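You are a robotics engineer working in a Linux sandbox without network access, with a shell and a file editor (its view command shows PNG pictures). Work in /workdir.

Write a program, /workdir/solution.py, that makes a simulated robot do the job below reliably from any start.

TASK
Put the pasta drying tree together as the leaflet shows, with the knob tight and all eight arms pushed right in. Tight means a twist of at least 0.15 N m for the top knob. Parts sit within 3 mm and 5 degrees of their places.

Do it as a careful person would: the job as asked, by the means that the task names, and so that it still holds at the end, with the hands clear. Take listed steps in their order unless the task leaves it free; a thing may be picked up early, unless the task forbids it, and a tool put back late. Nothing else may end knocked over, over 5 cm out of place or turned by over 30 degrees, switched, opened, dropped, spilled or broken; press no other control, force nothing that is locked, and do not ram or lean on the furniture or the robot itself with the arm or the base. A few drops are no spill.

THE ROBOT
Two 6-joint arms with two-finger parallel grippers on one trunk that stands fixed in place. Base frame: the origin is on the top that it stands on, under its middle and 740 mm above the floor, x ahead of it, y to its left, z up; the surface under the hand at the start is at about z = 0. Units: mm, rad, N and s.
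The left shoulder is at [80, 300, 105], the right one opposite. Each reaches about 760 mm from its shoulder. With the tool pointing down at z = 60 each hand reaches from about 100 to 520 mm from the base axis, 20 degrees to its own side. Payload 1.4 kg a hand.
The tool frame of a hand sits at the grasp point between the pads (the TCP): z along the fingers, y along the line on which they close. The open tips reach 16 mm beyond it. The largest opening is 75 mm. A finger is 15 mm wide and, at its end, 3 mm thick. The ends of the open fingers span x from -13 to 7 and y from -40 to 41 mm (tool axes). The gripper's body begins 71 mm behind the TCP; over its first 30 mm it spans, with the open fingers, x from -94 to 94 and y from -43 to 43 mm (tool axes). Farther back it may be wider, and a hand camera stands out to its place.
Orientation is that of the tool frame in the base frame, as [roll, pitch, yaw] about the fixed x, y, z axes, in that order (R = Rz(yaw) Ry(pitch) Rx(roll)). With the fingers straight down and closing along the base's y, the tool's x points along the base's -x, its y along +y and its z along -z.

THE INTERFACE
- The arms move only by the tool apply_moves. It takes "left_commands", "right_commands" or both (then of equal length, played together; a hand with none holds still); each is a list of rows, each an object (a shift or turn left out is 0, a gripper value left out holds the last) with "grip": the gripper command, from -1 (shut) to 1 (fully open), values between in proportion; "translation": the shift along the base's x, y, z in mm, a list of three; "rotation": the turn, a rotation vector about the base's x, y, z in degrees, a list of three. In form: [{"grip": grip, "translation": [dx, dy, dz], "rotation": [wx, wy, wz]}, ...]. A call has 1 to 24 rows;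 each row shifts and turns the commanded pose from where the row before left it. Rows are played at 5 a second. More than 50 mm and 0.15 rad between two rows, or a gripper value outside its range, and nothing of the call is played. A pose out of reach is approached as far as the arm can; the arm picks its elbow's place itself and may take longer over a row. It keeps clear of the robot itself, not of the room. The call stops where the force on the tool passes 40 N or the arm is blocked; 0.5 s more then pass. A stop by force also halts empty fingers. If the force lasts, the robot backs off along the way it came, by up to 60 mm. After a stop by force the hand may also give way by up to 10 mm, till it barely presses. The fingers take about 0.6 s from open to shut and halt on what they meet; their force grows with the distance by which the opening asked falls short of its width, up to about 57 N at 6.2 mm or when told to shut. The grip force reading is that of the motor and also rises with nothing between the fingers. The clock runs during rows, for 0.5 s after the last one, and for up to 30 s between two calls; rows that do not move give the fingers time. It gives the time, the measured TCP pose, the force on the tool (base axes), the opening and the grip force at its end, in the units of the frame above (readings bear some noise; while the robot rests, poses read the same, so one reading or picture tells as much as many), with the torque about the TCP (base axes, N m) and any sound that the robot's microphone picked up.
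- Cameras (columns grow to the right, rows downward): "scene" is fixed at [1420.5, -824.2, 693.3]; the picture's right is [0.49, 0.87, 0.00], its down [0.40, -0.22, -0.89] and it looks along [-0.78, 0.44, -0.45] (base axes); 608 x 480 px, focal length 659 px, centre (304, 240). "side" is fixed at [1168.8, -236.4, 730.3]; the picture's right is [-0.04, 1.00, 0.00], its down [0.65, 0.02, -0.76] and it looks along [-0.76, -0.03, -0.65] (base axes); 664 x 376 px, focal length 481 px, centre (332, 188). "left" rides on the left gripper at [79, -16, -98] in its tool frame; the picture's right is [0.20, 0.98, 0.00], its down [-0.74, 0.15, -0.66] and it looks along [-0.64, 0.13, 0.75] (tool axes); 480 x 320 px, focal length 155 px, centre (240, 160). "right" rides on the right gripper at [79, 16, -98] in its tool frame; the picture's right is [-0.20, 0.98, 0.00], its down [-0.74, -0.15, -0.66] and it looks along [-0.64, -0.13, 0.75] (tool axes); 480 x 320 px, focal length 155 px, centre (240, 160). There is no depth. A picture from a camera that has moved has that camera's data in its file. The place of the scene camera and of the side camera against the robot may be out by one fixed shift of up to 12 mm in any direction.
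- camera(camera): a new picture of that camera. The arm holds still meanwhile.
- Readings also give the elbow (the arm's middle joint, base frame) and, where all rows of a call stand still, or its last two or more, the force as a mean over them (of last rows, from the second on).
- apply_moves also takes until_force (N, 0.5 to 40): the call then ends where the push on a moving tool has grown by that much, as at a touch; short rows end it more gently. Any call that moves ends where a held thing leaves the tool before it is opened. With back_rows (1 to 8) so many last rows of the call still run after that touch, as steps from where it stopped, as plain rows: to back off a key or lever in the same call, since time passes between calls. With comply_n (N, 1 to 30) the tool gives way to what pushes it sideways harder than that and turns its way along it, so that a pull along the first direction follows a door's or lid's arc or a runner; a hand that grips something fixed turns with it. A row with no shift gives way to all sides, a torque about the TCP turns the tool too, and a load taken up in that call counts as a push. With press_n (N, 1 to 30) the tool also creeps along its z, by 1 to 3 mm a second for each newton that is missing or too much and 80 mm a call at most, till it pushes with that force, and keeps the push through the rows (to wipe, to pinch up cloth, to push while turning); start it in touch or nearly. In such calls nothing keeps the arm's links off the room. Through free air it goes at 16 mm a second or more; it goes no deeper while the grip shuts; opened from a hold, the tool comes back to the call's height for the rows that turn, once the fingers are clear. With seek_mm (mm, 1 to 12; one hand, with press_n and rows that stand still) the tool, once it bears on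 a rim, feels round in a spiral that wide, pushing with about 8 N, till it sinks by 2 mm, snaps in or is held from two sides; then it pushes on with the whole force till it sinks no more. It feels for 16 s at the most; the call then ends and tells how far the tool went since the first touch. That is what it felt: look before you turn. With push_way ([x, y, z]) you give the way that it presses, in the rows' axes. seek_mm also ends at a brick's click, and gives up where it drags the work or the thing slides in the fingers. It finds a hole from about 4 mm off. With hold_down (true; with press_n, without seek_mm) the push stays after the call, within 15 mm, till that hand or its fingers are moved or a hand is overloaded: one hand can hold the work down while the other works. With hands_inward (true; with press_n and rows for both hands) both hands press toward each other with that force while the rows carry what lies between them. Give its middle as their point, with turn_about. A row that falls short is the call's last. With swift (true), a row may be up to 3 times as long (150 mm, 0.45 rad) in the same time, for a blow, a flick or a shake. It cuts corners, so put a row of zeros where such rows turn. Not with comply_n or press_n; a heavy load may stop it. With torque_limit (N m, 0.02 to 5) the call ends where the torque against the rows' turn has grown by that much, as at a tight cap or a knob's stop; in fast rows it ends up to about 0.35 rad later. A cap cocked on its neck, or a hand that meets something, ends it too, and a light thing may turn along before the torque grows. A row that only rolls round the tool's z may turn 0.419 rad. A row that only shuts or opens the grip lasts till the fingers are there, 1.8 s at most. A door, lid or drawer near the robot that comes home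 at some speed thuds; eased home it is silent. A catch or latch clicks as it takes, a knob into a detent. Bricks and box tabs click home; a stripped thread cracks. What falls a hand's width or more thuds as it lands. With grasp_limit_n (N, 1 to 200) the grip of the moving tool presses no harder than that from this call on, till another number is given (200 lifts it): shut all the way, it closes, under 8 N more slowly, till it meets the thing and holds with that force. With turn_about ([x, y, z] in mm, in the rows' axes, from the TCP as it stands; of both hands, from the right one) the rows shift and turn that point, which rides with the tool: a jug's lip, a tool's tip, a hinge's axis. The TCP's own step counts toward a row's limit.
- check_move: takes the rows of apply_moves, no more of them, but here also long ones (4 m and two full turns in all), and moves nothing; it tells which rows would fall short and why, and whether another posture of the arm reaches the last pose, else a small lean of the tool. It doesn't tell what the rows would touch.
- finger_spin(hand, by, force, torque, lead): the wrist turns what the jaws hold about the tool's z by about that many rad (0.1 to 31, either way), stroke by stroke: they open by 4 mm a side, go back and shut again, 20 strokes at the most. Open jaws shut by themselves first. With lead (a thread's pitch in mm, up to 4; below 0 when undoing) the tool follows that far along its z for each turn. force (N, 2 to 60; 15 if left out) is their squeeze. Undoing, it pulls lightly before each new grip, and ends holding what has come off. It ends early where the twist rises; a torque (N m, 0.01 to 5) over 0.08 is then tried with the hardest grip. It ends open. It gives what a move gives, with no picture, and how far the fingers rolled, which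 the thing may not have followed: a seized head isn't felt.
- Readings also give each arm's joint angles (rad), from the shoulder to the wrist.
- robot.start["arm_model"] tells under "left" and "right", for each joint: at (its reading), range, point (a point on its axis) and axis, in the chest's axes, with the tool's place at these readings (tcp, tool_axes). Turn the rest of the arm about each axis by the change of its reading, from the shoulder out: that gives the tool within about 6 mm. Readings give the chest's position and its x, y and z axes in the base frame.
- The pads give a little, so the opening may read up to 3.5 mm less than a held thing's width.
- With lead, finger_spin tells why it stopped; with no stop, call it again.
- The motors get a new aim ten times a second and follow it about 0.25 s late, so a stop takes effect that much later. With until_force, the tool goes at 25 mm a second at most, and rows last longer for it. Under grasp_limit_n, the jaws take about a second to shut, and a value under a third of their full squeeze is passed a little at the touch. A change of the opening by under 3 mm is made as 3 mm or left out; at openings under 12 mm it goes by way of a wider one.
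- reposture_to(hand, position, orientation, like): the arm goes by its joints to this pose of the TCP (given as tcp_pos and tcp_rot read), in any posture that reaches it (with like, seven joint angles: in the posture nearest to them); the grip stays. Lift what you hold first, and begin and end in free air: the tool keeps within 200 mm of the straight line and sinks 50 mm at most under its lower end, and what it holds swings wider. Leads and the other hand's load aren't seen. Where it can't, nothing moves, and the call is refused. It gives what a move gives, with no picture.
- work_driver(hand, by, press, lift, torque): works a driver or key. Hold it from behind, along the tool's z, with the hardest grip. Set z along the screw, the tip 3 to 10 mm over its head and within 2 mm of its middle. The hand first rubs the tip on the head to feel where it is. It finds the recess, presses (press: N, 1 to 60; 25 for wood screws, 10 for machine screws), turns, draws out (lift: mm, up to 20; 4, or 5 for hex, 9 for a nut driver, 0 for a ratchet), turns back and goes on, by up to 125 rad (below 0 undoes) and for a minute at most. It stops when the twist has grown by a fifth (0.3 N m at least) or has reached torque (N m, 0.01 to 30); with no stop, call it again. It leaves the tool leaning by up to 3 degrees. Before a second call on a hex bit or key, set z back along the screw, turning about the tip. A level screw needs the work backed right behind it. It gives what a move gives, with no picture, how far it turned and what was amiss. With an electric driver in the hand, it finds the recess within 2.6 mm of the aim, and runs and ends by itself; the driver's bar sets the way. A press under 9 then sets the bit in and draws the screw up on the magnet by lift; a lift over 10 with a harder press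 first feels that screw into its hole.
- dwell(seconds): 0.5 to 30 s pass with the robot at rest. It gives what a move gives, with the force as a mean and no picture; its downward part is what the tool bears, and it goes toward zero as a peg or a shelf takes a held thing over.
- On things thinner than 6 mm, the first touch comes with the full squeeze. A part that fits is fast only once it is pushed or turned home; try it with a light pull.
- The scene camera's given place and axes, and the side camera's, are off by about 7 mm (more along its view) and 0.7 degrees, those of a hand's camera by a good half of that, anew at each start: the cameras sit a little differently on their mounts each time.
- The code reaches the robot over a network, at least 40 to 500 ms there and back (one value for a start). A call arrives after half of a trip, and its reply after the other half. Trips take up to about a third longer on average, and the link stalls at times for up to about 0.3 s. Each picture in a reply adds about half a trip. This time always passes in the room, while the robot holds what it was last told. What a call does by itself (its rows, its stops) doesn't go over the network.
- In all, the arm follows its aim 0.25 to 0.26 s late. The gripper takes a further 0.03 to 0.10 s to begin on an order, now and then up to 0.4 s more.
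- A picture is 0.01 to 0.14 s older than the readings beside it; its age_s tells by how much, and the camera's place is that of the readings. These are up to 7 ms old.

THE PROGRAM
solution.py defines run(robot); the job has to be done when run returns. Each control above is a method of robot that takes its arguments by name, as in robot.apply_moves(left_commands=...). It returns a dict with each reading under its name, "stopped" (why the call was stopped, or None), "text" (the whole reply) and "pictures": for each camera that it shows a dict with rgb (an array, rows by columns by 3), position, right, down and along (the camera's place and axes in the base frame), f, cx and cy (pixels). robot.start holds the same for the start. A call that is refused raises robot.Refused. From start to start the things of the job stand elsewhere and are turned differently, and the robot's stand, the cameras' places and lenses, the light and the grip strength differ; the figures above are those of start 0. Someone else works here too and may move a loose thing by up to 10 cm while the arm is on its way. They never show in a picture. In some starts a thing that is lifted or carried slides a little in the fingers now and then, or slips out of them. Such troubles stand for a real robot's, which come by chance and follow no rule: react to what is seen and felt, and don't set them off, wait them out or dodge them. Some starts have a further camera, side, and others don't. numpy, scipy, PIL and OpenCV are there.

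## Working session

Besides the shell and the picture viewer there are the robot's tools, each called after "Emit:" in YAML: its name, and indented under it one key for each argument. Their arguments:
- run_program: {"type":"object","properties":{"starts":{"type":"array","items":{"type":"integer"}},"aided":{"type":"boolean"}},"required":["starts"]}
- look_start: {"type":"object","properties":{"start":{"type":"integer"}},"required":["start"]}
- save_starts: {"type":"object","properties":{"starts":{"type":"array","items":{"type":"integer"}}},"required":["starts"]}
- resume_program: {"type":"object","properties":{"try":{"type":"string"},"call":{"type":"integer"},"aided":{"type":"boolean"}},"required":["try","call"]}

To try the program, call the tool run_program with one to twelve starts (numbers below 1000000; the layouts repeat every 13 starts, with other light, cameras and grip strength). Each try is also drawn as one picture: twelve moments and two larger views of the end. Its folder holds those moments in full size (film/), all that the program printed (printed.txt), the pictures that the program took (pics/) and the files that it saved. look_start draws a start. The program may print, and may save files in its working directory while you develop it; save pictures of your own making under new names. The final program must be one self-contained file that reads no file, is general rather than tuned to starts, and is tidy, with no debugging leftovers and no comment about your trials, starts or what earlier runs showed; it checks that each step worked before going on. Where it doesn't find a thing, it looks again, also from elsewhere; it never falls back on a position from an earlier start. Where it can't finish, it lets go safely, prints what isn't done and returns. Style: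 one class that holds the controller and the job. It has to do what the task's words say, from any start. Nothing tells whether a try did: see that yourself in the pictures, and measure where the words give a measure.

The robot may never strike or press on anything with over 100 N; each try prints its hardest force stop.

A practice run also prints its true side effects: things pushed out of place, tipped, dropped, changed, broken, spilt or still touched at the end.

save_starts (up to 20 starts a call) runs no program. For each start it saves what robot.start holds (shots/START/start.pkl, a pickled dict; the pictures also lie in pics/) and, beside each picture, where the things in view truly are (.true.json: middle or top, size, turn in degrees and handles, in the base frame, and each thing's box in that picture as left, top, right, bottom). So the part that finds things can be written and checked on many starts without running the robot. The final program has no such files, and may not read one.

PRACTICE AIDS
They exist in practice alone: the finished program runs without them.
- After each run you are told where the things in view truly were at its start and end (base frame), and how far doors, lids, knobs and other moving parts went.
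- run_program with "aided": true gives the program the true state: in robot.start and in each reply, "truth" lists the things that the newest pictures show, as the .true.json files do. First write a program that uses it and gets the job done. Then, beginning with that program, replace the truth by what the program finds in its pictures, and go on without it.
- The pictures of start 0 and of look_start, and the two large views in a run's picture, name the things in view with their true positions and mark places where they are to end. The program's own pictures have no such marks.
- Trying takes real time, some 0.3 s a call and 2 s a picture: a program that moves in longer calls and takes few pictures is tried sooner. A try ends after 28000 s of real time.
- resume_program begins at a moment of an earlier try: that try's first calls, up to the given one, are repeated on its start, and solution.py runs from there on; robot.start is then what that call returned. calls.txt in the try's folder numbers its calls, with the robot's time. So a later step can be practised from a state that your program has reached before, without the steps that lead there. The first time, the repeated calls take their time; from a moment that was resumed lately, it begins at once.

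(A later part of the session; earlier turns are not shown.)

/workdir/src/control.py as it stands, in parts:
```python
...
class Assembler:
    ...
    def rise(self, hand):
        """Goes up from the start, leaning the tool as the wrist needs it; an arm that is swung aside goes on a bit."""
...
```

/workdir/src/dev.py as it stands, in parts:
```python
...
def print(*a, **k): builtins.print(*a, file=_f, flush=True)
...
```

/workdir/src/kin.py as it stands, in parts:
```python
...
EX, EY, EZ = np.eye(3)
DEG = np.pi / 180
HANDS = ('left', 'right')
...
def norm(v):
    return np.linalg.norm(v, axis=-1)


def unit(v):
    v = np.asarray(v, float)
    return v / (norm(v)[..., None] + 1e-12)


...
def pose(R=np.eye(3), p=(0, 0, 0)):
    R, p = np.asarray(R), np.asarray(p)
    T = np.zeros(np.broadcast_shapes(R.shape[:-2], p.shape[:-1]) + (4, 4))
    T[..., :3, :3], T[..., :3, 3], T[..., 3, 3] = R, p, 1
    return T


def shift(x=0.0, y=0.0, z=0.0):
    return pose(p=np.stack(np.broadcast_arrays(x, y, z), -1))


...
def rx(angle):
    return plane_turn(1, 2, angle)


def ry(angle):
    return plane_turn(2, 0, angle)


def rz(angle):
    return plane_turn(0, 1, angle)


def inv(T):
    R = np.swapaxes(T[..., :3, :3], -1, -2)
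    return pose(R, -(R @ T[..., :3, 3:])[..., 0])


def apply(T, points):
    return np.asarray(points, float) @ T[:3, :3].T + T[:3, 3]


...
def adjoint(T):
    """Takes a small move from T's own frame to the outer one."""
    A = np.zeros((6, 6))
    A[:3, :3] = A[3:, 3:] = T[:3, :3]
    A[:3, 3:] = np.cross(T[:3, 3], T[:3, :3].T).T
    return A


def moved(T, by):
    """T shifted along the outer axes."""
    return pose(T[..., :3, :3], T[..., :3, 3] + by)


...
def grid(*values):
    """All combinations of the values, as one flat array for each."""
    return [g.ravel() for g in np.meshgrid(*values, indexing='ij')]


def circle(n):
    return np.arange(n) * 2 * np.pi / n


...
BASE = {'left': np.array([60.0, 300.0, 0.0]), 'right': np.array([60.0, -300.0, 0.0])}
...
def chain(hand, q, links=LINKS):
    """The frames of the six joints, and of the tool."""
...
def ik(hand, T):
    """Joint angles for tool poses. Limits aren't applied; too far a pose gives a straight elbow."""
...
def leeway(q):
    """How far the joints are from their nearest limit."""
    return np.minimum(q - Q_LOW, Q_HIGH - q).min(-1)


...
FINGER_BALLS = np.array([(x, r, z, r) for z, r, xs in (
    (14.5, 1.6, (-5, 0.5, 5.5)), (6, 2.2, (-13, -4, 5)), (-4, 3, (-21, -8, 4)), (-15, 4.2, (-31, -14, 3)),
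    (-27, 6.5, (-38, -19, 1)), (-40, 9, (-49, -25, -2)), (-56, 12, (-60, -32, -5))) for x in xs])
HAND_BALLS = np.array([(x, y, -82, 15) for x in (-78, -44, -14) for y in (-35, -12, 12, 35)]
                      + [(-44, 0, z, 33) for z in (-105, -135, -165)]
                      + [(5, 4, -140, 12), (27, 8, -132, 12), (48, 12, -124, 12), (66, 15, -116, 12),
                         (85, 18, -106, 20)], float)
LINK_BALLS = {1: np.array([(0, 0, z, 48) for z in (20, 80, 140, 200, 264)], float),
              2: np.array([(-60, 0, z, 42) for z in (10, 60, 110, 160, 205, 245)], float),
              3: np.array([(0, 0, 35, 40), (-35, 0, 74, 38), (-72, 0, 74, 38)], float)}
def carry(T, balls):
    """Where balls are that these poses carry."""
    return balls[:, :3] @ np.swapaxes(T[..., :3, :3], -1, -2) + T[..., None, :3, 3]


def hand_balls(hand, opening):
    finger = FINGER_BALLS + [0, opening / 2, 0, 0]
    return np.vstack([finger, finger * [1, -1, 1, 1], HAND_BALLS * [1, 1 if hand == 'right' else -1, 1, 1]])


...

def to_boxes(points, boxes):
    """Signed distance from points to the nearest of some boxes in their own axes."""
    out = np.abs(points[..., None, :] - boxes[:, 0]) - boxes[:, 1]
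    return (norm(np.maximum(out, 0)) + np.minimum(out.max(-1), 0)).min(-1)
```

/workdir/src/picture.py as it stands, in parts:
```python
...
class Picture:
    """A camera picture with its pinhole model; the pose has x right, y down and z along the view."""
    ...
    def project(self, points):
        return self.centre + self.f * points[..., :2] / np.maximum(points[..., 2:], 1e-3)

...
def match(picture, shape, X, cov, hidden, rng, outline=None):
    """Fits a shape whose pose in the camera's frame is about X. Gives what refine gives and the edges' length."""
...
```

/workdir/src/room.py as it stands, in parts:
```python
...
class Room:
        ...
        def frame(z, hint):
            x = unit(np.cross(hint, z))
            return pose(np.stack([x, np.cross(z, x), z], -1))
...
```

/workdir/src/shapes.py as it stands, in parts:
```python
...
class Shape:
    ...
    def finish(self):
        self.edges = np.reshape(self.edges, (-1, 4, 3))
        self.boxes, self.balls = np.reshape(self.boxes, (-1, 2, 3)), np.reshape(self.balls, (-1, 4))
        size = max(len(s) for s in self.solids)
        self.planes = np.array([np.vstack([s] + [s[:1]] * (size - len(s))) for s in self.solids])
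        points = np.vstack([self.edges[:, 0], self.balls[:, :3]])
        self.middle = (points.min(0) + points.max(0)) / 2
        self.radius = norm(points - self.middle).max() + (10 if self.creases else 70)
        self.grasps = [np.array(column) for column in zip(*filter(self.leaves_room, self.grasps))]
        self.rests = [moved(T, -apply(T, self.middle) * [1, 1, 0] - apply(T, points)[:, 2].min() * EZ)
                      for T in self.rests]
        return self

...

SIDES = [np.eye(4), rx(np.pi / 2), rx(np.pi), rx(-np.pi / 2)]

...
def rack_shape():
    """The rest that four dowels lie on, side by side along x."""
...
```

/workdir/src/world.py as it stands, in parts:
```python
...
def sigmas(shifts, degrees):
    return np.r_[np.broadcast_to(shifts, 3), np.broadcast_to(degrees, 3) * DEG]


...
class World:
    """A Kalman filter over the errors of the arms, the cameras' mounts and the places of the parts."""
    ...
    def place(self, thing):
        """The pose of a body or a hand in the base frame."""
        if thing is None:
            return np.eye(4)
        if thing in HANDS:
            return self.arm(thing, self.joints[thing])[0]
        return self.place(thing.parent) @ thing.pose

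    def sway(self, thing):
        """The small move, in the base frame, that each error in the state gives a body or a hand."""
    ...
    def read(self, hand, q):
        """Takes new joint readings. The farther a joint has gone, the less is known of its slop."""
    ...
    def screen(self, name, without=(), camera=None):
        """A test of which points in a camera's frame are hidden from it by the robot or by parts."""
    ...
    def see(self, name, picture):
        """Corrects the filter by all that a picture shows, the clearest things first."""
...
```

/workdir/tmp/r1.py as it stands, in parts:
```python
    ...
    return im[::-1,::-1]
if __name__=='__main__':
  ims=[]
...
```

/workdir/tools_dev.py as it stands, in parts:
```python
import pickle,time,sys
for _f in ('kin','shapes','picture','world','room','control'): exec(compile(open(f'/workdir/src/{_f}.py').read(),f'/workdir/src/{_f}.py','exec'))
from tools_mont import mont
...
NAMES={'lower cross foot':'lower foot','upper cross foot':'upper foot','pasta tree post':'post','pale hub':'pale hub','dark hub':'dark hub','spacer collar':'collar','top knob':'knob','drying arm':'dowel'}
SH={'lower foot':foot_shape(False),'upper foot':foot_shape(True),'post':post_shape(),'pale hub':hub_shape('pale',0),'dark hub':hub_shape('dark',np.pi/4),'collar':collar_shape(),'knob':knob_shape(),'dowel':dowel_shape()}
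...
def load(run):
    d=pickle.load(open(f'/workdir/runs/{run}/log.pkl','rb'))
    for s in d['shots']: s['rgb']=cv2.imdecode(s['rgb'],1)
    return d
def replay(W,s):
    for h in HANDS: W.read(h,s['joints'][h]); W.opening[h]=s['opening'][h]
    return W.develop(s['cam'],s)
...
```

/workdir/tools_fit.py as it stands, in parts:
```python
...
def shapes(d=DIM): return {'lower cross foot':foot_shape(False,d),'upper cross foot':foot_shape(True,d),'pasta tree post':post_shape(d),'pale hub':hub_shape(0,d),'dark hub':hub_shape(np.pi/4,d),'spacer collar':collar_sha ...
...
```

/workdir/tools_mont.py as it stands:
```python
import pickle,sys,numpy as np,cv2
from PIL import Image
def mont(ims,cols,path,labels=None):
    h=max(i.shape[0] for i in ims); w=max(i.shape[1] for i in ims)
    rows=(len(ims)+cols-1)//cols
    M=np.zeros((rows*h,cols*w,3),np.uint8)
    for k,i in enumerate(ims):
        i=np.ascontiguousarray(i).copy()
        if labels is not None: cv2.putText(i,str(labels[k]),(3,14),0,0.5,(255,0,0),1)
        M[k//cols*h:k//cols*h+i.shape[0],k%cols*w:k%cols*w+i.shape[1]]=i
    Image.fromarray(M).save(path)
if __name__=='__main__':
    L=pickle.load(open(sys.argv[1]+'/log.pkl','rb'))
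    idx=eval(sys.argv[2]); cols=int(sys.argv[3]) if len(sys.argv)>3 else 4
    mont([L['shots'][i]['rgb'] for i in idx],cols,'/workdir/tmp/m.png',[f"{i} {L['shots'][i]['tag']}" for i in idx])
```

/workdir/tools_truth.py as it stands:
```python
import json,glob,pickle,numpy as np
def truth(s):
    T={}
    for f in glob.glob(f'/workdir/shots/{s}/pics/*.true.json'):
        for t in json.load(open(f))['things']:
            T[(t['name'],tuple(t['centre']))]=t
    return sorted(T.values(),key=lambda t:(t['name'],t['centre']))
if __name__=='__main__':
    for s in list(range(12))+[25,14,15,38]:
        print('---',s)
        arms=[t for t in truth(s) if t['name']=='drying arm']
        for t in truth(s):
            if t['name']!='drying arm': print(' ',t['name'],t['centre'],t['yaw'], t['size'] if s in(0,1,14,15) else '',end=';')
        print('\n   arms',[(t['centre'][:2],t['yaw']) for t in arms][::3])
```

```bash
cd /workdir && cat > tmp/v.py <<'EOF'
exec(open('/workdir/tools_dev.py').read())
cases=[c for c in pickle.load(open('tmp/rise.pkl','rb')) if c[0] in (0,10,25)]
WALL={0:248,10:220,25:254}
def balls(q):
    F=chain('right',q); g=[(F[6],hand_balls('right',75))]+[(F[i],b) for i,b in LINK_BALLS.items()]
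    return np.concatenate([carry(T,b) for T,b in g],1),np.concatenate([b[:,3] for _,b in g])
a=np.arctan2(265,193); P=inv(shift(0,0,132.5)@rx(a))
def clear(s,B,q):
    c,r=balls(q); l=apply(P@B,c); d=to_boxes(l,np.array([[(0,0,0),(210,164,2)]]))-r
    w=(c-BASE['right'])@unit([1,1,0])+WALL[s]-r
    return d.min(1),w.min(1)
def path(T,swing,dr,lean1,lean2,yaw,ramp_end=0.15):
    az=ik('right',T)[0]; facing=rz(az); h=np.linspace(T[2,3],345,23); u=(h-h[0])/(345-h[0])
    lean=facing@ry(-np.interp(h,(h[0],250,345),(0,lean1,lean2))*DEG)@inv(facing)
    q=ik('right',moved(lean@pose(T[:3,:3]),T[:3,3]+np.outer(h-h[0],EZ)+np.outer(np.minimum(u*3,1)*dr,facing[:3,0])))
    k=np.minimum(u/ramp_end,1); q[:,0]+=swing*DEG*k; q[:,4]+=yaw*DEG*k
    return q
for s,T,B in cases:
    d,w=clear(s,B,path(T,-3.7,0,34,55,0)); print(s,'leaf',np.round(d[::2]),'wall',np.round(w[::2]))
res=[]
for p in zip(*grid((-3,-5,-7,-9,-11,-13),(0,-20,-40,-60,-80),(28,34,42),(50,58),(-15,0,15))):
    m=[]
    for s,T,B in cases:
        q=path(T,*p); d,w=clear(s,B,q); m.append((d[3:].min(),w[3:].min(),leeway(q).min()/DEG))
    m=np.array(m)
    if m[:,2].min()>1: res.append((m[:,:2].min(),p,np.round(m.ravel())))
for r in sorted(res,key=lambda r:-r[0])[:8]: print(round(r[0]),np.array(r[1]),r[2])
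for r in [r for r in sorted(res,key=lambda r:-r[0]) if r[1][4]==0][:5]: print(round(r[0]),np.array(r[1]),r[2])
EOF
./py tmp/v.py
```

```text
0 leaf [-11.  -5. -12.  -9. -12.  -6.  -4.  10.  23.  37.  52.  67.] wall [43. 37. 35. 38. 41. 43. 45. 47. 48. 49. 50. 51.]
10 leaf [-30. -19. -23. -13.   4.  10.  11.  10.  11.  19.  33.  49.] wall [28. 27. 27. 31. 34. 37. 39. 41. 43. 44. 45. 46.]
25 leaf [-25. -16. -13. -14. -11.  -6. -10.  -3.  10.  24.  39.  54.] wall [65. 58. 55. 57. 60. 62. 64. 65. 66. 67. 68. 68.]
-7 [-13 -20  34  50   0] [16.  3.  8. -7. 10. 13. -4. 19.  9.]
-7 [-13 -20  34  58   0] [16.  3.  8. -7. 10. 13. -4. 19.  9.]
-7 [-13 -20  28  50   0] [18.  2.  8. -7.  9. 10. -2. 18.  9.]
-7 [-13 -20  28  58   0] [18.  2.  8. -7.  9. 10. -2. 18.  9.]
-7 [-7  0 42 50 15] [11. -3.  8. -7. -4. 13. -7. 15.  9.]
-7 [-7  0 42 58 15] [11. -3.  8. -7. -4. 13. -7. 15.  9.]
-8 [ -9 -20  42  50  15] [16. -8.  8.  0. -6. 13. -6.  8.  9.]
-8 [ -9 -20  42  58  15] [16. -8.  8.  0. -6. 13. -6.  8.  9.]
-7 [-13 -20  34  50   0] [16.  3.  8. -7. 10. 13. -4. 19.  9.]
-7 [-13 -20  34  58   0] [16.  3.  8. -7. 10. 13. -4. 19.  9.]
-7 [-13 -20  28  50   0] [18.  2.  8. -7.  9. 10. -2. 18.  9.]
-7 [-13 -20  28  58   0] [18.  2.  8. -7.  9. 10. -2. 18.  9.]
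-8 [-13 -20  42  50   0] [15.  4.  8. -6. 11. 13. -8. 20.  9.]
```

```bash
cd /workdir && cat > tmp/v2.py <<'EOF'
exec(open('/workdir/tools_dev.py').read())
ims=[]
for s,l in ((25,(389,-601,140)),(10,(358,-617,130))):
    st=load(f'031_start{s}')['start']; pic=Picture(st['pictures']['scene']); im=np.array(st['pictures']['scene']['rgb'])
    F=inv(pic.pose)@moved(rz(l[2]*DEG),(l[0],l[1],0))
    for top,col in ((96,(255,0,0)),(38,(0,0,255))):
        cv2.polylines(im,[np.int32(pic.project(apply(F,[(210,-96,0),(210,top,265),(-210,top,265),(-210,-96,0)])))],True,col)
    ims.append(im)
mont(ims,2,'/workdir/tmp/m.png')
EOF
./py tmp/v2.py; sed -i 's/a=np.arctan2(265,193); P=inv(shift(0,0,132.5)@rx(a))/a=np.arctan2(265,134); P=inv(shift(0,-29,132.5)@rx(a))/; s/(210,164,2)/(210,149,2)/' tmp/v.py; ./py tmp/v.py
```

```text
0 leaf [40. 40. 37. 31. 32. 36. 38. 46. 57. 69. 83. 96.] wall [43. 37. 35. 38. 41. 43. 45. 47. 48. 49. 50. 51.]
10 leaf [19. 17. 11.  2.  6. 14. 20. 31. 42. 55. 68. 83.] wall [28. 27. 27. 31. 34. 37. 39. 41. 43. 44. 45. 46.]
25 leaf [26. 26. 22. 14. 17. 16. 21. 33. 46. 59. 74. 86.] wall [65. 58. 55. 57. 60. 62. 64. 65. 66. 67. 68. 68.]
22 [ -9 -40  42  50   0] [46. 25.  8. 22. 26. 13. 22. 44.  9.]
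22 [ -9 -40  42  58   0] [46. 25.  8. 22. 26. 13. 22. 44.  9.]
21 [-11 -60  34  50   0] [55. 21.  8. 30. 26. 10. 23. 39.  9.]
21 [-11 -60  34  58   0] [55. 21.  8. 30. 26. 10. 23. 39.  9.]
21 [ -9 -40  34  50   0] [47. 24.  8. 21. 24. 12. 24. 42.  9.]
21 [ -9 -40  34  58   0] [47. 24.  8. 21. 24. 12. 24. 42.  9.]
21 [-11 -60  42  50   0] [55. 23.  8. 31. 27. 10. 21. 40.  9.]
21 [-11 -60  42  58   0] [55. 23.  8. 31. 27. 13. 21. 40.  9.]
22 [ -9 -40  42  50   0] [46. 25.  8. 22. 26. 13. 22. 44.  9.]
22 [ -9 -40  42  58   0] [46. 25.  8. 22. 26. 13. 22. 44.  9.]
21 [-11 -60  34  50   0] [55. 21.  8. 30. 26. 10. 23. 39.  9.]
21 [-11 -60  34  58   0] [55. 21.  8. 30. 26. 10. 23. 39.  9.]
21 [ -9 -40  34  50   0] [47. 24.  8. 21. 24. 12. 24. 42.  9.]
```

View /workdir/tmp/m.png

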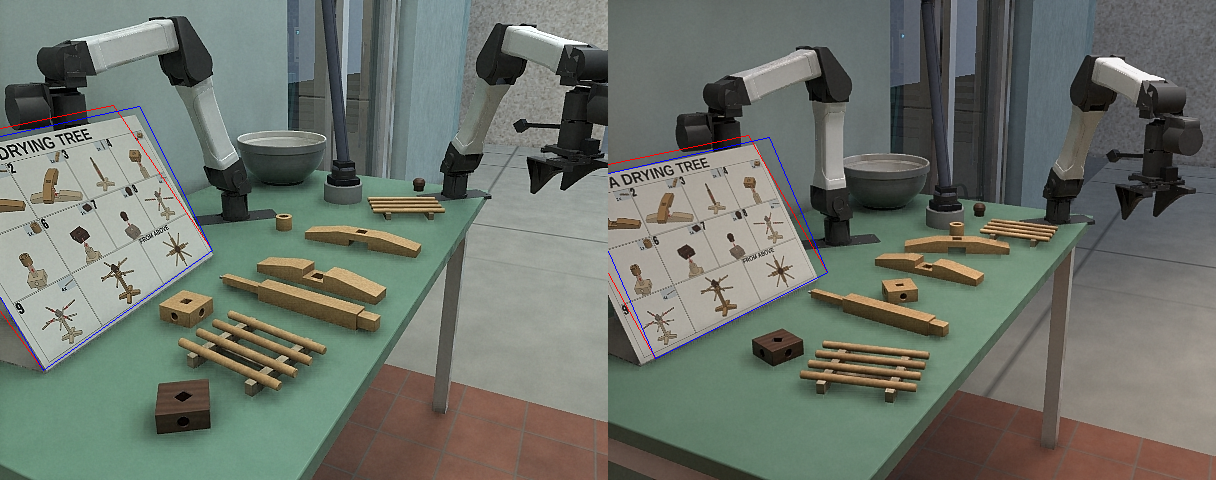

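```bash
cd /workdir && cat > tmp/v.py <<'EOF'
exec(open('/workdir/tools_dev.py').read())
cases=[c for c in pickle.load(open('tmp/rise.pkl','rb')) if c[0] in (0,10,25)]
WALL={0:248,10:220,25:254}
def balls(q,o):
    F=chain('right',q); g=[(F[6],hand_balls('right',o))]+[(F[i],b) for i,b in LINK_BALLS.items()]
    return np.concatenate([carry(T,b) for T,b in g],1),np.concatenate([b[:,3] for _,b in g])
a=np.arctan2(265,166); P=inv(shift(0,-13,132.5)@rx(a))
def clear(s,B,q,o):
    c,r=balls(q,o); l=apply(P@B,c); d=to_boxes(l,np.array([[(0,0,0),(210,156,2)]]))-r
    w=(c-BASE['right'])@unit([1,1,0])+WALL[s]-r
    return d.min(1),w.min(1),d.argmin(1),w.argmin(1)
def path(T,swing,dr,lean1,roll,yaw,ramp_end=0.15):
    az=ik('right',T)[0]; facing=rz(az); h=np.linspace(T[2,3],345,23); u=(h-h[0])/(345-h[0])
    lean=facing@ry(-np.interp(h,(h[0],250,345),(0,lean1,55))*DEG)@inv(facing)
    q=ik('right',moved(lean@pose(T[:3,:3]),T[:3,3]+np.outer(h-h[0],EZ)+np.outer(np.minimum(u*3,1)*dr,facing[:3,0])))
    k=np.minimum(u/ramp_end,1); q[:,0]+=swing*DEG*k; q[:,4]+=yaw*DEG*k; q[:,5]+=roll*DEG*k
    return q
print(len(FINGER_BALLS)*2,len(HAND_BALLS))
for s,T,B in cases:
    d,w,i,j=clear(s,B,path(T,-3.7,0,34,0,0),75); print(s,'leaf',np.round(d[::2]),i[::2],'wall',np.round(w[::2]),j[::4])
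for o in (75,10):
  res=[]
  for p in zip(*grid((-3,-5,-7,-9,-11),(20,0,-20,-40,-60),(28,36),(-45,-30,-15,0,15,30,45),(-10,0,10))):
    m=[]
    for s,T,B in cases:
        q=path(T,*p); d,w,_,_=clear(s,B,q,o); m.append((d[3:].min(),w[3:].min(),leeway(q).min()/DEG))
    m=np.array(m)
    if m[:,2].min()>1: res.append((m[:,:2].min(),p,np.round(m[:,:2].ravel())))
  for r in sorted(res,key=lambda r:-r[0])[:5]: print(o,round(r[0]),np.array(r[1]),r[2])
  for r in [r for r in sorted(res,key=lambda r:-r[0]) if r[1][4]==0][:3]: print(o,round(r[0]),np.array(r[1]),r[2])
EOF
./py tmp/v.py
```

```text
42 20
0 leaf [16. 14.  9. -0.  8.  5. 13. 26. 38. 52. 67. 82.] [45 45 45 45 45 18 18 15 15 15 12 12] wall [43. 37. 35. 38. 41. 43. 45. 47. 48. 49. 50. 51.] [61 61 61 61 61 61]
10 leaf [ -6.  -8. -15. -11.   2.   7.   9.  16.  24.  37.  50.  65.] [55 45 45 44 18 18 15 12  9  9  6  3] wall [28. 27. 27. 31. 34. 37. 39. 41. 43. 44. 45. 46.] [61 61 61 61 61 61]
25 leaf [ -0.   1.  -5. -15.  -7.  -9.   1.  15.  28.  42.  56.  71.] [55 45 45 45 18 18 15 15 12  9  6 17] wall [65. 58. 55. 57. 60. 62. 64. 65. 66. 67. 68. 68.] [61 61 61 61 61 61]
75 14 [-9  0 28 45 10] [50. 14. 15. 14. 25. 30.]
75 13 [-11 -40  28  45  10] [48. 13. 17. 17. 14. 28.]
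75 13 [-11 -60  28  30  10] [43. 17. 13. 20. 14. 33.]
75 13 [-9  0 36 45 10] [48. 15. 13. 15. 23. 32.]
75 13 [-7 20 28 45 10] [45. 21. 13. 16. 24. 38.]
75 11 [-11  20  28  45   0] [47. 13. 11. 11. 27. 30.]
75 10 [-11  20  28  30   0] [52. 12. 10. 11. 35. 30.]
75 8 [-11  20  36  45   0] [45. 15.  8. 15. 24. 31.]
10 24 [-9 20 36 45 10] [59. 25. 25. 24. 38. 41.]
10 22 [-11 -20  36  45  10] [59. 23. 22. 25. 28. 39.]
10 21 [-11 -20  28  45  10] [61. 21. 25. 22. 32. 37.]
10 21 [-11   0  36  30  10] [63. 22. 21. 21. 44. 39.]
10 21 [-9 20 28 30 10] [61. 25. 22. 21. 48. 43.]
10 15 [-11  20  36  45   0] [55. 18. 19. 15. 35. 37.]
10 15 [-11  20  36  30   0] [56. 18. 15. 15. 41. 37.]
10 15 [-11   0  28  45   0] [51. 19. 15. 17. 29. 39.]
```

```bash
cd /workdir && mkdir -p bak && cp -r src bak/src_030 && ./py - <<'EOF'
def sub(path, old, new, count=1):
    s=open(path).read(); assert old in s, (path, old); open(path,'w').write(s.replace(old,new,count))
S='/workdir/src/shapes.py'
sub(S,"""        self.radius = norm(points""","""        ends = [self.edges[:, 0] + k * self.edges[:, 1] for k in (0.5, -0.5)]
        ends = np.vstack(ends) if len(self.edges) else box_corners(self.boxes)
        self.corners = ends[ConvexHull(ends.round(1)).vertices]
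        self.radius = norm(points""")
sub(S,"""SIDES = [""",'''class Group:
    """Shapes in fixed poses that lie on the table together and are matched as one."""

    colour, rests = 'wood', [np.eye(4)]

    def __init__(self, members):
        self.members = members
        corners = np.vstack([apply(T, shape.corners) for shape, T in members])
        self.corners = corners[ConvexHull(corners.round()).vertices]
        self.middle = (corners.min(0) + corners.max(0)) / 2

    def contours(self, eye):
        found = []
        for shape, T in self.members:
            P, D, out = shape.contours(apply(inv(T), eye))
            found.append((apply(T, P), D @ T[:3, :3].T, out @ T[:3, :3].T))
        return [np.vstack(part) for part in zip(*found)]

    def hides(self, eye, points):
        return np.any([shape.hides(apply(inv(T), eye), apply(inv(T), points)) for shape, T in self.members], 0)


SIDES = [''')
K='/workdir/src/kin.py'
sub(K,"def to_boxes(",'''def box_corners(boxes):
    return (boxes[:, None, 0] + boxes[:, None, 1] * np.transpose(grid(*[(-1, 1)] * 3))).reshape(-1, 3)


def to_boxes(''')
EOF
cat > src/finder.py <<'EOF'


# ---------------------------------------------------------------- finding things that lie on the table

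def hull(pixels):
    return cv2.convexHull(np.float32(pixels))


def centroid(polygon):
    moments = cv2.moments(polygon)
    return np.array([moments['m10'], moments['m01']]) / max(moments['m00'], 1e-6)


def overlap(a, b):
    """The share of their union that two convex polygons have in common."""
    common = cv2.intersectConvexConvex(a, b)[0]
    return common / (cv2.contourArea(a) + cv2.contourArea(b) - common)


class Finder:
    """Tells what the patches of wood in one picture are, and how they lie."""

    def __init__(self, picture, camera, doubt, hidden):
        """doubt is the covariance of the camera's pose; hidden tells which points in its frame are covered."""
        self.picture, self.camera, self.doubt, self.hidden = picture, camera, doubt, hidden

    def ground(self, pixels, height):
        rays = (pixels - self.picture.centre) / self.picture.f @ self.camera[:3, :2].T + self.camera[:3, 2]
        return self.camera[:3, 3] + rays * (self.camera[2, 3] - height) / np.maximum(-rays[..., 2:], 1e-3)

    def silhouette(self, shape, X):
        return hull(self.picture.project(apply(X, shape.corners)))

    def patches(self, known):
        """The outlines and colours of the patches of wood on the table, less the known (shape, pose) pairs."""
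        picture = self.picture
        taken = np.zeros(picture.size[::-1], np.uint8)
        for shape, T in known:
            X = inv(self.camera) @ T
            if apply(X, shape.corners)[:, 2].min() > 5:
                cv2.fillConvexPoly(taken, np.int32(self.silhouette(shape, X).round()), 1)
        taken = cv2.dilate(taken, np.ones((5, 5))) > 0
        wood = cv2.morphologyEx(np.uint8(picture.colours['wood'] > 0.5), cv2.MORPH_CLOSE, np.ones((2, 2)))
        count, labels, boxes, centres = cv2.connectedComponentsWithStats(np.uint8((wood > 0) & ~taken))
        for label in range(1, count):
            far = norm(self.ground(centres[label], 15) - self.camera[:3, 3])
            if boxes[label, 4] < max(45, (18 * picture.f / far) ** 2) or far > 5 * picture.f:
                continue
            patch = np.uint8(labels == label)
            ring = (cv2.dilate(patch, np.ones((11, 11))) > cv2.dilate(patch, np.ones((5, 5)))) & ~taken
            if ring.any() and picture.colours['table'][ring].mean() > 0.4:
                dark = picture.colours['dark'][patch > 0].mean()
                yield hull(np.argwhere(patch)[:, ::-1]), dark

    def guesses(self, outline, shape):
        """The poses, one for each rest, in which a shape would cover a patch best: (overlap, pose)."""
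        centre, back = centroid(outline), inv(self.camera)
        flat = self.ground(outline[:, 0], 15)[:, :2]
        corners = cv2.boxPoints(cv2.minAreaRect(np.float32(flat)))
        yaws = rz(np.arctan2(*(corners[1] - corners[0])[::-1]) + circle(24))
        for rest in shape.rests:
            middle = apply(rest, shape.middle)
            poses = moved(yaws @ moved(rest, -middle), self.ground(centre, middle[2]))
            fits = []
            for T in poses:
                drawn = self.silhouette(shape, back @ T)
                if not 0.4 < cv2.contourArea(drawn) / (cv2.contourArea(outline) + 1) < 2.2:
                    continue
                aside = centre - centroid(drawn)
                fits.append((overlap(np.float32(drawn + aside), outline),
                             moved(T, self.ground(centre + aside, middle[2]) - self.ground(centre, middle[2]))))
            yield from sorted(fits, key=lambda fit: -fit[0])[:2]

    def leeway(self, shape, T):
        """How far a guessed pose may be off, as a covariance in the shape's frame."""
        middle = apply(T, shape.middle)
        sight = middle - self.camera[:3, 3]
        flat, view = adjoint(inv(T) @ pose(p=middle)), adjoint(inv(T))
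        cov = view @ self.doubt @ view.T + flat @ np.diag(sigmas((40, 40, 0.5), (0.3, 0.3, 5)) ** 2) @ flat.T
        across = np.linalg.svd(sight[None])[2][1:] @ np.linalg.inv(flat)[:3]
        noise = (1.5 + 1.5 * norm(sight) / self.picture.f) ** 2 * np.eye(2)
        return cov - cov @ across.T @ np.linalg.solve(across @ cov @ across.T + noise, across @ cov)

    def identify(self, outline, dark, shapes, rng):
        """The shapes that fit a patch, best first: (score, shape, guessed pose, fit)."""
        guesses = [(cover, shape, T) for shape in shapes if (shape.colour == 'dark') == (dark > 0.75) or shape.colour == 'wood'
                   for cover, T in self.guesses(outline, shape)]
        found, best = [], max((guess[0] for guess in guesses), default=0)
        for cover, shape, T in guesses:
            if cover > max(0.55, best - 0.17):
                fit = match(self.picture, shape, inv(self.camera) @ T, self.leeway(shape, T), self.hidden, rng)
                if fit:
                    found.append((fit[1] + 0.5 * overlap(self.silhouette(shape, fit[0]), outline) - 0.5, shape, T, fit))
        return sorted(found, key=lambda item: -item[0])
EOF
sed -i "s/for _f in ('kin','shapes','picture','world','room','control')/for _f in ('kin','shapes','picture','finder','world','room','control')/" tools_dev.py
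cat > tmp/det.py <<'EOF'
exec(open('/workdir/tools_dev.py').read())
RACK=rack_shape()
SH['loaded']=Group([(RACK,np.eye(4))]+[(SH['dowel'],shift(x,0,18)@rx(np.pi/2)) for x in (-48,-16,16,48)])
NM={v:k for k,v in SH.items()}
def tr(s):
    out=[(NAMES[t['name']],np.array(t['centre']),t['yaw']) for t in truth(s) if t['name'] in NAMES]
    D=np.array([c for n,c,y in out if n=='dowel'])
    for g in (D[D[:,1]>-100],D[D[:,1]<-100]): out.append(('loaded',g.mean(0),0))
    return out
def report(s,W,name,pic,verbose):
    J=W.sway(W.cameras[name]); F=Finder(pic,W.place(W.cameras[name]),J@W.cov@J.T,W.screen(name)); T0=tr(s); rows=[]
    for outline,dark in F.patches([]):
        g=F.ground(centroid(outline),15); t=min(T0,key=lambda t:norm(t[1]-g)+(20 if t[0]=='dowel' else 0))
        r=F.identify(outline,dark,SH.values(),W.rng)
        if not r: rows.append((s,name,t[0],norm(t[1]-g),None,0,0,0,dark,0)); continue
        sc,shape,T,fit=r[0]; rest=int(np.argmin([norm(R[2]-T[2]) for R in shape.rests]))
        rival=max([x[0] for x in r if x[1] is not shape or norm(x[2][2]-T[2])>1],default=0)
        rows.append((s,name,t[0],norm(t[1]-g),NM[shape]+('' if rest==0 else str(rest)),sc,fit[1],sc-rival,dark,fit[4]))
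    return rows
if __name__=='__main__':
    rows=[];t0=time.time()
    for s in (0,1,2,3,5,6,7,8,9,10,11,25):
        L=load(f'031_start{s}'); W=World(L['start'],np.random.default_rng(0))
        for sh in L['shots']:
            if sys.argv[1]=='fixed' and sh['cam'] in HANDS or sys.argv[1]=='hand' and sh['cam'] not in HANDS: continue
            pic=replay(W,sh); W.see(sh['cam'],pic); rows+=report(s,W,sh['cam'],pic,0)
    pickle.dump(rows,open('tmp/det_%s.pkl'%sys.argv[1],'wb')); print('time',time.time()-t0)
    for n in SH:
        ok=[r for r in rows if r[4]==n and r[2]==n]
        if ok: print(n,len(ok),'score',np.percentile([r[5] for r in ok],[0,10,50]),'margin',np.percentile([r[7] for r in ok],[0,10,50]),'dark',np.percentile([r[8] for r in ok],[0,50,100]))
    for r in sorted(rows,key=lambda r:-r[5]):
        if r[4]!=r[2] and r[5]>0.55: print('WRONG %d %s true %s d%.0f got %s sc %.2f sh %.2f m %.2f dark %.2f len %.0f'%r)
    print('none',[(r[0],r[1],r[2],round(r[8],2)) for r in rows if r[4] is None and r[3]<40][:30])
EOF
./py tmp/det.py fixed
```

```text
time 14.028123378753662
lower foot 18 score [0.82 0.83 0.94] margin [0.04 0.05 0.1 ] dark [0.22 0.51 0.69]
upper foot 13 score [0.88 0.89 0.93] margin [0.06 0.13 0.16] dark [0.2  0.48 0.63]
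post 15 score [0.81 0.86 0.91] margin [0.38 0.41 0.52] dark [0.3  0.47 0.66]
pale hub 17 score [0.85 0.87 0.91] margin [0.41 0.47 0.9 ] dark [0.2  0.51 0.65]
dark hub 21 score [0.78 0.82 0.87] margin [0.26 0.36 0.58] dark [0.91 0.94 0.97]
collar 8 score [0.75 0.77 0.87] margin [0.09 0.1  0.13] dark [0.54 0.63 0.75]
knob 9 score [0.7  0.74 0.82] margin [0.09 0.12 0.19] dark [0.83 0.88 0.91]
loaded 29 score [0.38 0.6  0.78] margin [0.38 0.6  0.78] dark [0.27 0.62 0.78]
WRONG 10 scene true dowel d9 got loaded sc 0.96 sh 0.98 m 0.96 dark 0.67 len 913
WRONG 5 scene true dowel d13 got loaded sc 0.93 sh 0.98 m 0.93 dark 0.71 len 361
WRONG 2 scene true pale hub d7 got dark hub sc 0.92 sh 0.98 m 0.92 dark 0.78 len 168
WRONG 25 scene true dowel d32 got loaded sc 0.92 sh 0.97 m 0.59 dark 0.72 len 390
WRONG 7 scene true dowel d25 got loaded sc 0.91 sh 0.95 m 0.91 dark 0.52 len 487
WRONG 5 scene true pale hub d38 got dark hub sc 0.90 sh 0.96 m 0.90 dark 0.75 len 165
WRONG 9 side true lower foot d18 got lower foot2 sc 0.87 sh 0.99 m 0.00 dark 0.26 len 171
WRONG 2 scene true collar d10 got knob2 sc 0.82 sh 0.93 m 0.16 dark 0.78 len 45
WRONG 11 side true collar d12 got knob1 sc 0.82 sh 0.97 m 0.02 dark 0.76 len 44
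WRONG 25 scene true collar d52 got knob2 sc 0.75 sh 0.83 m 0.15 dark 0.79 len 68
WRONG 9 scene true collar d16 got knob2 sc 0.73 sh 0.85 m 0.12 dark 0.79 len 46
WRONG 7 scene true collar d91 got knob sc 0.69 sh 0.83 m 0.03 dark 0.86 len 45
WRONG 0 scene true collar d17 got knob2 sc 0.69 sh 0.75 m 0.03 dark 0.76 len 75
WRONG 25 scene true knob d89 got knob2 sc 0.65 sh 0.85 m 0.65 dark 0.91 len 44
WRONG 11 scene true collar d7 got knob sc 0.64 sh 0.81 m 0.08 dark 0.77 len 48
WRONG 1 side true collar d21 got collar1 sc 0.64 sh 0.81 m 0.64 dark 0.65 len 32
WRONG 7 side true collar d4 got knob2 sc 0.63 sh 0.79 m 0.04 dark 0.83 len 57
WRONG 2 scene true dowel d14 got loaded sc 0.61 sh 0.77 m 0.37 dark 0.58 len 332
WRONG 3 side true knob d17 got knob2 sc 0.59 sh 0.80 m 0.59 dark 0.82 len 44
none [(1, 'scene', 'dowel', np.float32(0.72)), (6, 'side', 'dowel', np.float32(0.59)), (9, 'scene', 'dowel', np.float32(0.67))]
```

```bash
cd /workdir && ./py - <<'EOF'
def sub(path, old, new, count=1):
    s=open(path).read(); assert old in s, (path, old); open(path,'w').write(s.replace(old,new,count))
F='/workdir/src/finder.py'
sub(F,"""            if ring.any() and picture.colours['table'][ring].mean() > 0.4:
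                dark = picture.colours['dark'][patch > 0].mean()
                yield hull(np.argwhere(patch)[:, ::-1]), dark
""","""            table = ring & (picture.colours['table'] > 0.5)
            if table.sum() > 0.4 * ring.sum():
                light = picture.tones[..., 2]
                yield hull(np.argwhere(patch)[:, ::-1]), np.percentile(light[patch > 0], 80) - np.median(light[table])
""")
sub(F,"if (shape.colour == 'dark') == (dark > 0.75) or shape.colour == 'wood'","if (shape.colour == 'dark') == (dark < -0.3)")
sub('/workdir/tmp/det.py',"+(20 if t[0]=='dowel' else 0)","+(60 if t[0]=='dowel' else 0)")
EOF
./py tmp/det.py fixed | grep -v none; ./py tmp/det.py hand | head -50
```

```text
time 14.91933822631836
lower foot 18 score [0.82 0.83 0.94] margin [0.02 0.06 0.1 ] dark [0.16 0.22 0.44]
upper foot 13 score [0.88 0.89 0.93] margin [0.06 0.13 0.16] dark [0.16 0.22 0.29]
post 16 score [0.3  0.83 0.91] margin [0.01 0.39 0.52] dark [0.19 0.29 0.39]
pale hub 19 score [0.85 0.87 0.91] margin [0.42 0.48 0.91] dark [0.14 0.18 0.32]
dark hub 21 score [0.78 0.83 0.87] margin [0.24 0.36 0.58] dark [-0.66 -0.55 -0.43]
collar 15 score [0.75 0.77 0.85] margin [0.02 0.08 0.13] dark [-0.29 -0.04  0.16]
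knob 9 score [0.7  0.74 0.82] margin [0.09 0.12 0.2 ] dark [-0.77 -0.6  -0.42]
loaded 35 score [0.36 0.59 0.79] margin [0.36 0.53 0.78] dark [0.03 0.15 0.32]
WRONG 9 side true lower foot d18 got lower foot2 sc 0.87 sh 0.99 m 0.00 dark 0.31 len 171
WRONG 11 side true collar d12 got collar1 sc 0.77 sh 0.96 m 0.05 dark -0.06 len 30
WRONG 1 side true collar d21 got collar1 sc 0.71 sh 0.82 m 0.71 dark -0.06 len 34
WRONG 25 scene true knob d89 got knob2 sc 0.65 sh 0.85 m 0.65 dark -0.82 len 44
WRONG 3 side true knob d17 got knob2 sc 0.59 sh 0.80 m 0.59 dark -0.50 len 44
time 62.56367349624634
lower foot 46 score [0.48 0.81 0.89] margin [0.   0.01 0.07] dark [0.13 0.26 0.5 ]
upper foot 55 score [0.47 0.79 0.87] margin [0.   0.01 0.12] dark [0.12 0.27 0.49]
post 47 score [0.28 0.69 0.79] margin [0.02 0.26 0.37] dark [0.11 0.23 0.39]
pale hub 46 score [0.74 0.8  0.87] margin [0.2  0.28 0.78] dark [0.05 0.2  0.32]
dark hub 44 score [0.26 0.78 0.85] margin [0.1  0.22 0.49] dark [-0.76 -0.47 -0.32]
collar 59 score [0.66 0.81 0.87] margin [0.09 0.14 0.2 ] dark [-0.15  0.19  0.3 ]
knob 40 score [0.59 0.68 0.79] margin [0.03 0.1  0.19] dark [-0.56 -0.44 -0.31]
loaded 92 score [0.12 0.64 0.78] margin [0.12 0.64 0.78] dark [-0.05  0.15  0.36]
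WRONG 1 right true lower foot d6 got upper foot sc 0.93 sh 0.98 m 0.03 dark 0.22 len 64
WRONG 11 left true lower foot d7 got lower foot2 sc 0.92 sh 0.96 m 0.02 dark 0.20 len 210
WRONG 2 left true upper foot d10 got lower foot2 sc 0.92 sh 0.99 m 0.00 dark 0.25 len 219
WRONG 3 right true lower foot d13 got lower foot2 sc 0.92 sh 0.99 m 0.01 dark 0.38 len 132
WRONG 11 right true upper foot d28 got lower foot sc 0.91 sh 0.96 m 0.01 dark 0.22 len 140
WRONG 11 right true lower foot d11 got upper foot sc 0.90 sh 0.94 m 0.01 dark 0.20 len 170
WRONG 5 right true lower foot d17 got upper foot sc 0.86 sh 0.92 m 0.01 dark 0.21 len 122
WRONG 9 left true upper foot d22 got lower foot2 sc 0.86 sh 0.97 m 0.01 dark 0.22 len 135
WRONG 5 right true lower foot d28 got upper foot sc 0.81 sh 1.00 m 0.02 dark 0.33 len 119
WRONG 6 left true lower foot d59 got lower foot3 sc 0.78 sh 0.99 m 0.00 dark 0.19 len 38
WRONG 0 right true lower foot d20 got upper foot2 sc 0.77 sh 0.91 m 0.08 dark 0.14 len 261
WRONG 11 left true loaded d271 got knob sc 0.75 sh 0.91 m 0.33 dark -0.47 len 84
WRONG 7 left true knob d43 got knob1 sc 0.70 sh 0.83 m 0.06 dark -0.40 len 63
WRONG 7 left true upper foot d61 got upper foot3 sc 0.70 sh 0.80 m 0.01 dark 0.29 len 72
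WRONG 9 left true lower foot d57 got lower foot2 sc 0.68 sh 0.85 m 0.06 dark 0.20 len 147
WRONG 0 left true post d69 got loaded sc 0.68 sh 0.74 m 0.68 dark 0.01 len 371
WRONG 3 left true lower foot d107 got upper foot2 sc 0.67 sh 0.86 m 0.03 dark 0.23 len 210
WRONG 10 left true upper foot d38 got lower foot sc 0.65 sh 0.82 m 0.13 dark 0.19 len 213
WRONG 6 left true upper foot d44 got lower foot2 sc 0.64 sh 0.84 m 0.06 dark 0.28 len 202
WRONG 10 right true lower foot d101 got collar1 sc 0.64 sh 0.81 m 0.37 dark 0.22 len 90
WRONG 10 right true lower foot d79 got pale hub1 sc 0.63 sh 0.75 m 0.63 dark 0.12 len 70
WRONG 3 left true collar d119 got collar1 sc 0.61 sh 0.78 m 0.28 dark 0.27 len 74
WRONG 1 left true upper foot d82 got pale hub1 sc 0.61 sh 0.74 m 0.52 dark 0.18 len 117
WRONG 25 left true upper foot d16 got lower foot2 sc 0.60 sh 0.68 m 0.04 dark 0.27 len 426
WRONG 9 right true lower foot d42 got upper foot2 sc 0.60 sh 0.78 m 0.11 dark 0.30 len 248
WRONG 11 right true upper foot d103 got pale hub1 sc 0.60 sh 0.76 m 0.28 dark 0.23 len 34
WRONG 7 left true loaded d49 got knob sc 0.60 sh 0.78 m 0.17 dark -0.62 len 40
WRONG 6 right true lower foot d45 got upper foot sc 0.59 sh 0.77 m 0.04 dark 0.24 len 170
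WRONG 8 left true lower foot d58 got lower foot2 sc 0.59 sh 0.72 m 0.03 dark 0.25 len 176
WRONG 0 left true upper foot d13 got upper foot2 sc 0.57 sh 0.76 m 0.03 dark 0.18 len 171
WRONG 8 right true loaded d124 got pale hub1 sc 0.56 sh 0.76 m 0.14 dark 0.21 len 57
none [(0, 'right', 'post', np.float32(0.22)), (0, 'right', 'pale hub', np.float32(0.05)), (0, 'right', 'collar', np.float32(0.07)), (0, 'right', 'dark hub', np.float32(-0.3)), (1, 'right', 'post', np.float32(0.17)), (1, 'right', 'collar', np.float32(-0.57)), (1, 'right', 'pale hub', np.float32(0.22)), (1, 'right', 'lower foot', np.float32(0.07)), (1, 'right', 'pale hub', np.float32(0.2)), (1, 'left', 'collar', np.float32(-0.18)), (2, 'right', 'loaded', np.float32(0.02)), (2, 'right', 'upper foot', np.float32(0.41)), (2, 'right', 'collar', np.float32(0.19)), (2, 'right', 'loaded', np.float32(0.22)), (2, 'right', 'pale hub', np.float32(0.23)), (3, 'right', 'loaded', np.float32(0.14)), (3, 'right', 'post', np.float32(0.22)), (3, 'right', 'knob', np.float32(-0.49)), (3, 'right', 'collar', np.float32(-0.35)), (3, 'right', 'dark hub', np.float32(-0.45)), (3, 'left', 'collar', np.float32(0.11)), (5, 'right', 'dark hub', np.float32(-0.21)), (5, 'right', 'post', np.float32(0.23)), (5, 'right', 'dark hub', np.float32(-0.32)), (5, 'right', 'collar', np.float32(0.22)), (5, 'right', 'pale hub', np.float32(0.18)), (5, 'right', 'upper foot', np.float32(0.21)), (5, 'left', 'loaded', np.float32(0.22)), (5, 'left', 'knob', np.float32(-0.7)), (6, 'right', 'post', np.float32(0.21))]
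```

```bash
cd /workdir; for r in 014 016; do sed -n '/^def run/,$p' runs/${r}_start4/solution.py; done; W=170 ./lg 016_start4 | tail -16
```

```text
def run(robot):
    d = Dev(robot)
    try:
        d.restore('/workdir/runs/012_start4/ck_done_dark_hub.pkl'); W = d.world
        d.slide('right', W.place('right') @ shift(z=-15))
        knob, post = d.part['knob'], d.part['post']
        hand = d.fetch(knob, W.place(post) @ shift(z=296), 16 * EZ)
        def tools(h): return d.arc(hand, W.place(post) @ shift(z=290 + h), inv(knob.pose)[None], [knob], 56)
        T = tools(6); d.say('arc', len(T), ik(hand, T[0]) / DEG, ik(hand, T[-1]) / DEG)
        seat = inv(W.place(post)) @ moved(T[0], -6 * EZ) @ knob.pose
        def tool(h, a=0): return W.place(post) @ rz(-a) @ moved(seat, h * EZ) @ inv(knob.pose)
        def state(): return untwist(inv(W.place(post)) @ W.place(knob) @ inv(seat) @ shift(z=290)) * U - [0, 0, 290, 0, 0, 0]
        def look():
            for c in cams: d.look(c); d.say(' look', c, knob.seen == W.looks, state(), d.true('knob'))
        d.travel(hand, ik(hand, tool(25)))
        pts = apply(W.place(post), [(0, 0, 296), (0, 0, 305), (0, 0, 320)])
        cams = [hand] + [OTHER[hand]] * d.watch(hand, pts, T[::3]); look()
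        d.slide(hand, tool(15)); d.settle(hand, tool(15)); look(); d.checkpoint('knob_hover')
        d.slide(hand, tool(11)); d.settle(hand, tool(2), rounds=1, learn=False); d.say('pressed', state(), d.reply[hand + '_ft_force']); look()
        d.slide(hand, *[tool(2, a) for a in np.arange(1, len(T)) * 5 * DEG]); d.say('turned', state(), d.reply[hand + '_ft_force'], d.reply[hand + '_moment']); look()
        W.attach(knob, post); d.release(hand, 34); look(); d.checkpoint('knob_on')
        print(d.robot.truth)
    except Exception:
        print(traceback.format_exc())
    finally:
        d.save()
def run(robot):
    d = Dev(robot)
    try:
        d.restore('/workdir/runs/014_start4/ck_knob_on.pkl'); W = d.world
        c = DevUnpickler(open('/workdir/runs/015_start4/ck_screwed.pkl', 'rb')).load(); d.aim, d.sag, d.robot.n = c[0]['aim'], c[0]['sag'], c[1]
        d.call('dwell', seconds=0.5)
        knob, post = d.part['knob'], d.part['post']
        W.reset(knob, post, shift(z=290.4), sigmas(0.5, 0.5))
        grasps = shift(z=22) @ ry(np.pi - np.arange(50, 95, 10) * DEG)
        hand = 'right'
        A = inv(W.place(knob)) @ d.arc(hand, W.place(knob), grasps, [knob], 56)
        d.travel(hand, ik(hand, W.place(knob) @ A[0] @ shift(z=-58)))
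        d.slide(hand, W.place(knob) @ A[0]); d.settle(hand, W.place(knob) @ A[0], rounds=1)
        for i in range(5):
            d.grip(hand, 0, 20)
            for k in range(6):
                d.slide(hand, *(W.place(knob) @ A[3 * k + 1:3 * k + 4]), pace=30); b = untwist(inv(W.place(knob) @ A[3 * k + 3]) @ W.place(hand)) * U; m = d.reply[hand + '_moment']; f = d.reply[hand + '_ft_force']
                lag = ik(hand, d.aim[hand]) - d.sag[hand] - W.joints[hand]
                d.snap('left')
                d.say(i, k, b, m, f, lag / DEG, d.true('knob')[0][1], d.true('post')[0][1], d.true('lower foot'))
                if abs(d.true('post')[0][1] - 15) > 14: break
            d.grip(hand, 56)
            if abs(d.true('post')[0][1] - 15) > 8: break
            d.slide(hand, *(W.place(knob) @ A[-2::-1]), pace=40)
        d.slide(hand, W.place(hand) @ shift(z=-58)); W.loosen(d.part['lower foot'], sigmas((3, 3, 0), (0, 0, 15))); d.look('left'); d.look('right'); d.say(untwist(W.place(post)) * U, d.true('post')); d.checkpoint('screwed')
        print([t for t in d.robot.truth if 'knob' in t['name']])
    except Exception:
        print(traceback.format_exc())
    finally:
        d.save()
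[401 #1 t=973] 0 0 [-0.1 -0.1 -0.83 0.06 -0.14 -0.07] [0.0, 0.01, 0.09] [2.1, -1.2, 3.1] [ 0.66 -0.43 0.72 -0.86 0.89 0.68] -33.0 13.0 [([300.0, -100.0, 15.0], 14.0
[403 #2 t=976] 0 1 [ 0.51 -1.04 -1.78 -0.06 -0.5 -0.03] [-0.12, 0.07, 0.1] [2.5, -0.5, 4.3] [ 1.16 -0.04 0.24 -0.52 1.47 0.83] -48.0 13.0 [([300.0, -100.0, 15.0], 14.
[405 #3 t=979] 0 2 [ 0.17 -1.18 -1.47 -0.18 -0.47 0.04] [-0.12, 0.08, 0.06] [1.5, 0.5, 4.4] [ 1.02 -0. 0.26 -0.49 1.39 0.82] -63.0 13.0 [([300.0, -100.0, 15.0], 14.
[407 #4 t=982] 0 3 [ 0.26 -0.46 -0.92 -0.3 -0.71 -0.01] [-0.01, -0.01, 0.1] [-0.4, -2.6, -3.7] [ 0.56 1.46 -1.82 1.88 0.94 0.93] -77.0 13.0 [([300.0, -100.0, 15.0], 
[409 #5 t=985] 0 4 [-0.63 -1.59 0.48 -0.37 -0.54 0.19] [0.01, -0.02, 0.1] [1.2, -3.2, -4.5] [ 0.94 1.41 -1.81 2.14 1.16 1.28] -92.0 13.0 [([300.0, -100.0, 15.0], 14
[411 #6 t=988] 0 5 [-0.74 -2.04 0.9 -0.45 -0.45 0.08] [0.01, -0.02, 0.07] [0.5, -4.1, -4.7] [ 0.88 1.72 -2.2 2.59 0.94 1.81] -107.0 13.0 [([300.0, -100.0, 15.0], 
[417 #7 t=1000] 1 0 [ 1.57 0.18 -1.21 0.07 -0.08 -0.12] [-0.09, 0.06, 0.11] [2.8, -1.1, 4.0] [ 0.8 -0.18 0.3 -0.85 0.95 0.88] -122.0 13.0 [([300.0, -100.0, 15.0], 
[419 #8 t=1004] 1 1 [ 1.4 -0.44 -1.06 -0.25 -0.14 -0.21] [-0.11, 0.03, 0.12] [2.9, -0.5, 3.2] [ 1. -0.25 0.36 -0.83 1.45 1.06] -137.0 12.0 [([300.0, -100.0, 15.0], 
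[421 #9 t=1006] 1 2 [ 1.57 -0.78 -1.42 -0.65 -0.45 -0.34] [-0.1, 0.11, 0.2] [1.7, -0.3, 2.7] [ 1.22 0.23 -0.16 -0.33 2.04 1.3 ] -151.0 12.0 [([300.0, -100.0, 15.0], 14
[423 #10 t=1009] 1 3 [ 0.59 -0.02 0.42 -1.09 -0.7 -0.28] [-0.03, -0.15, 0.24] [0.1, -2.4, -0.8] [ 1.12 1.58 -2.21 2.43 2.19 1.56] -165.0 9.0 [([301.0, -99.0, 15.0],
[425 #11 t=1012] 1 4 [ 0.99 2.33 0.11 -1.59 -0.43 -0.2 ] [0.01, -0.01, 0.26] [0.6, -3.7, -0.2] [ 0.65 1.65 -2.32 2.85 2.07 1.78] -180.0 -5.0 [([304.0, -94.0, 15.0],
[429 #13 t=1017] [304.39 -93.33 2.46 0.04 -0.03 -4.51] [([304.0, -94.0, 152.0], -4.0, 0)]
[429 #13 t=1017] CHECKPOINT screwed wall 115 robot 114 cpu 1
[{'name': 'top knob', 'centre': [304.0, -94.0, 309.0], 'size': [34.0, 34.0, 35.0], 'yaw': -179.0, 'tilt': 0, 'foot_top_z': [292.0, 327.0]}]
[429 #13 t=1017] END wall 115 robot 114 cpu 1
```

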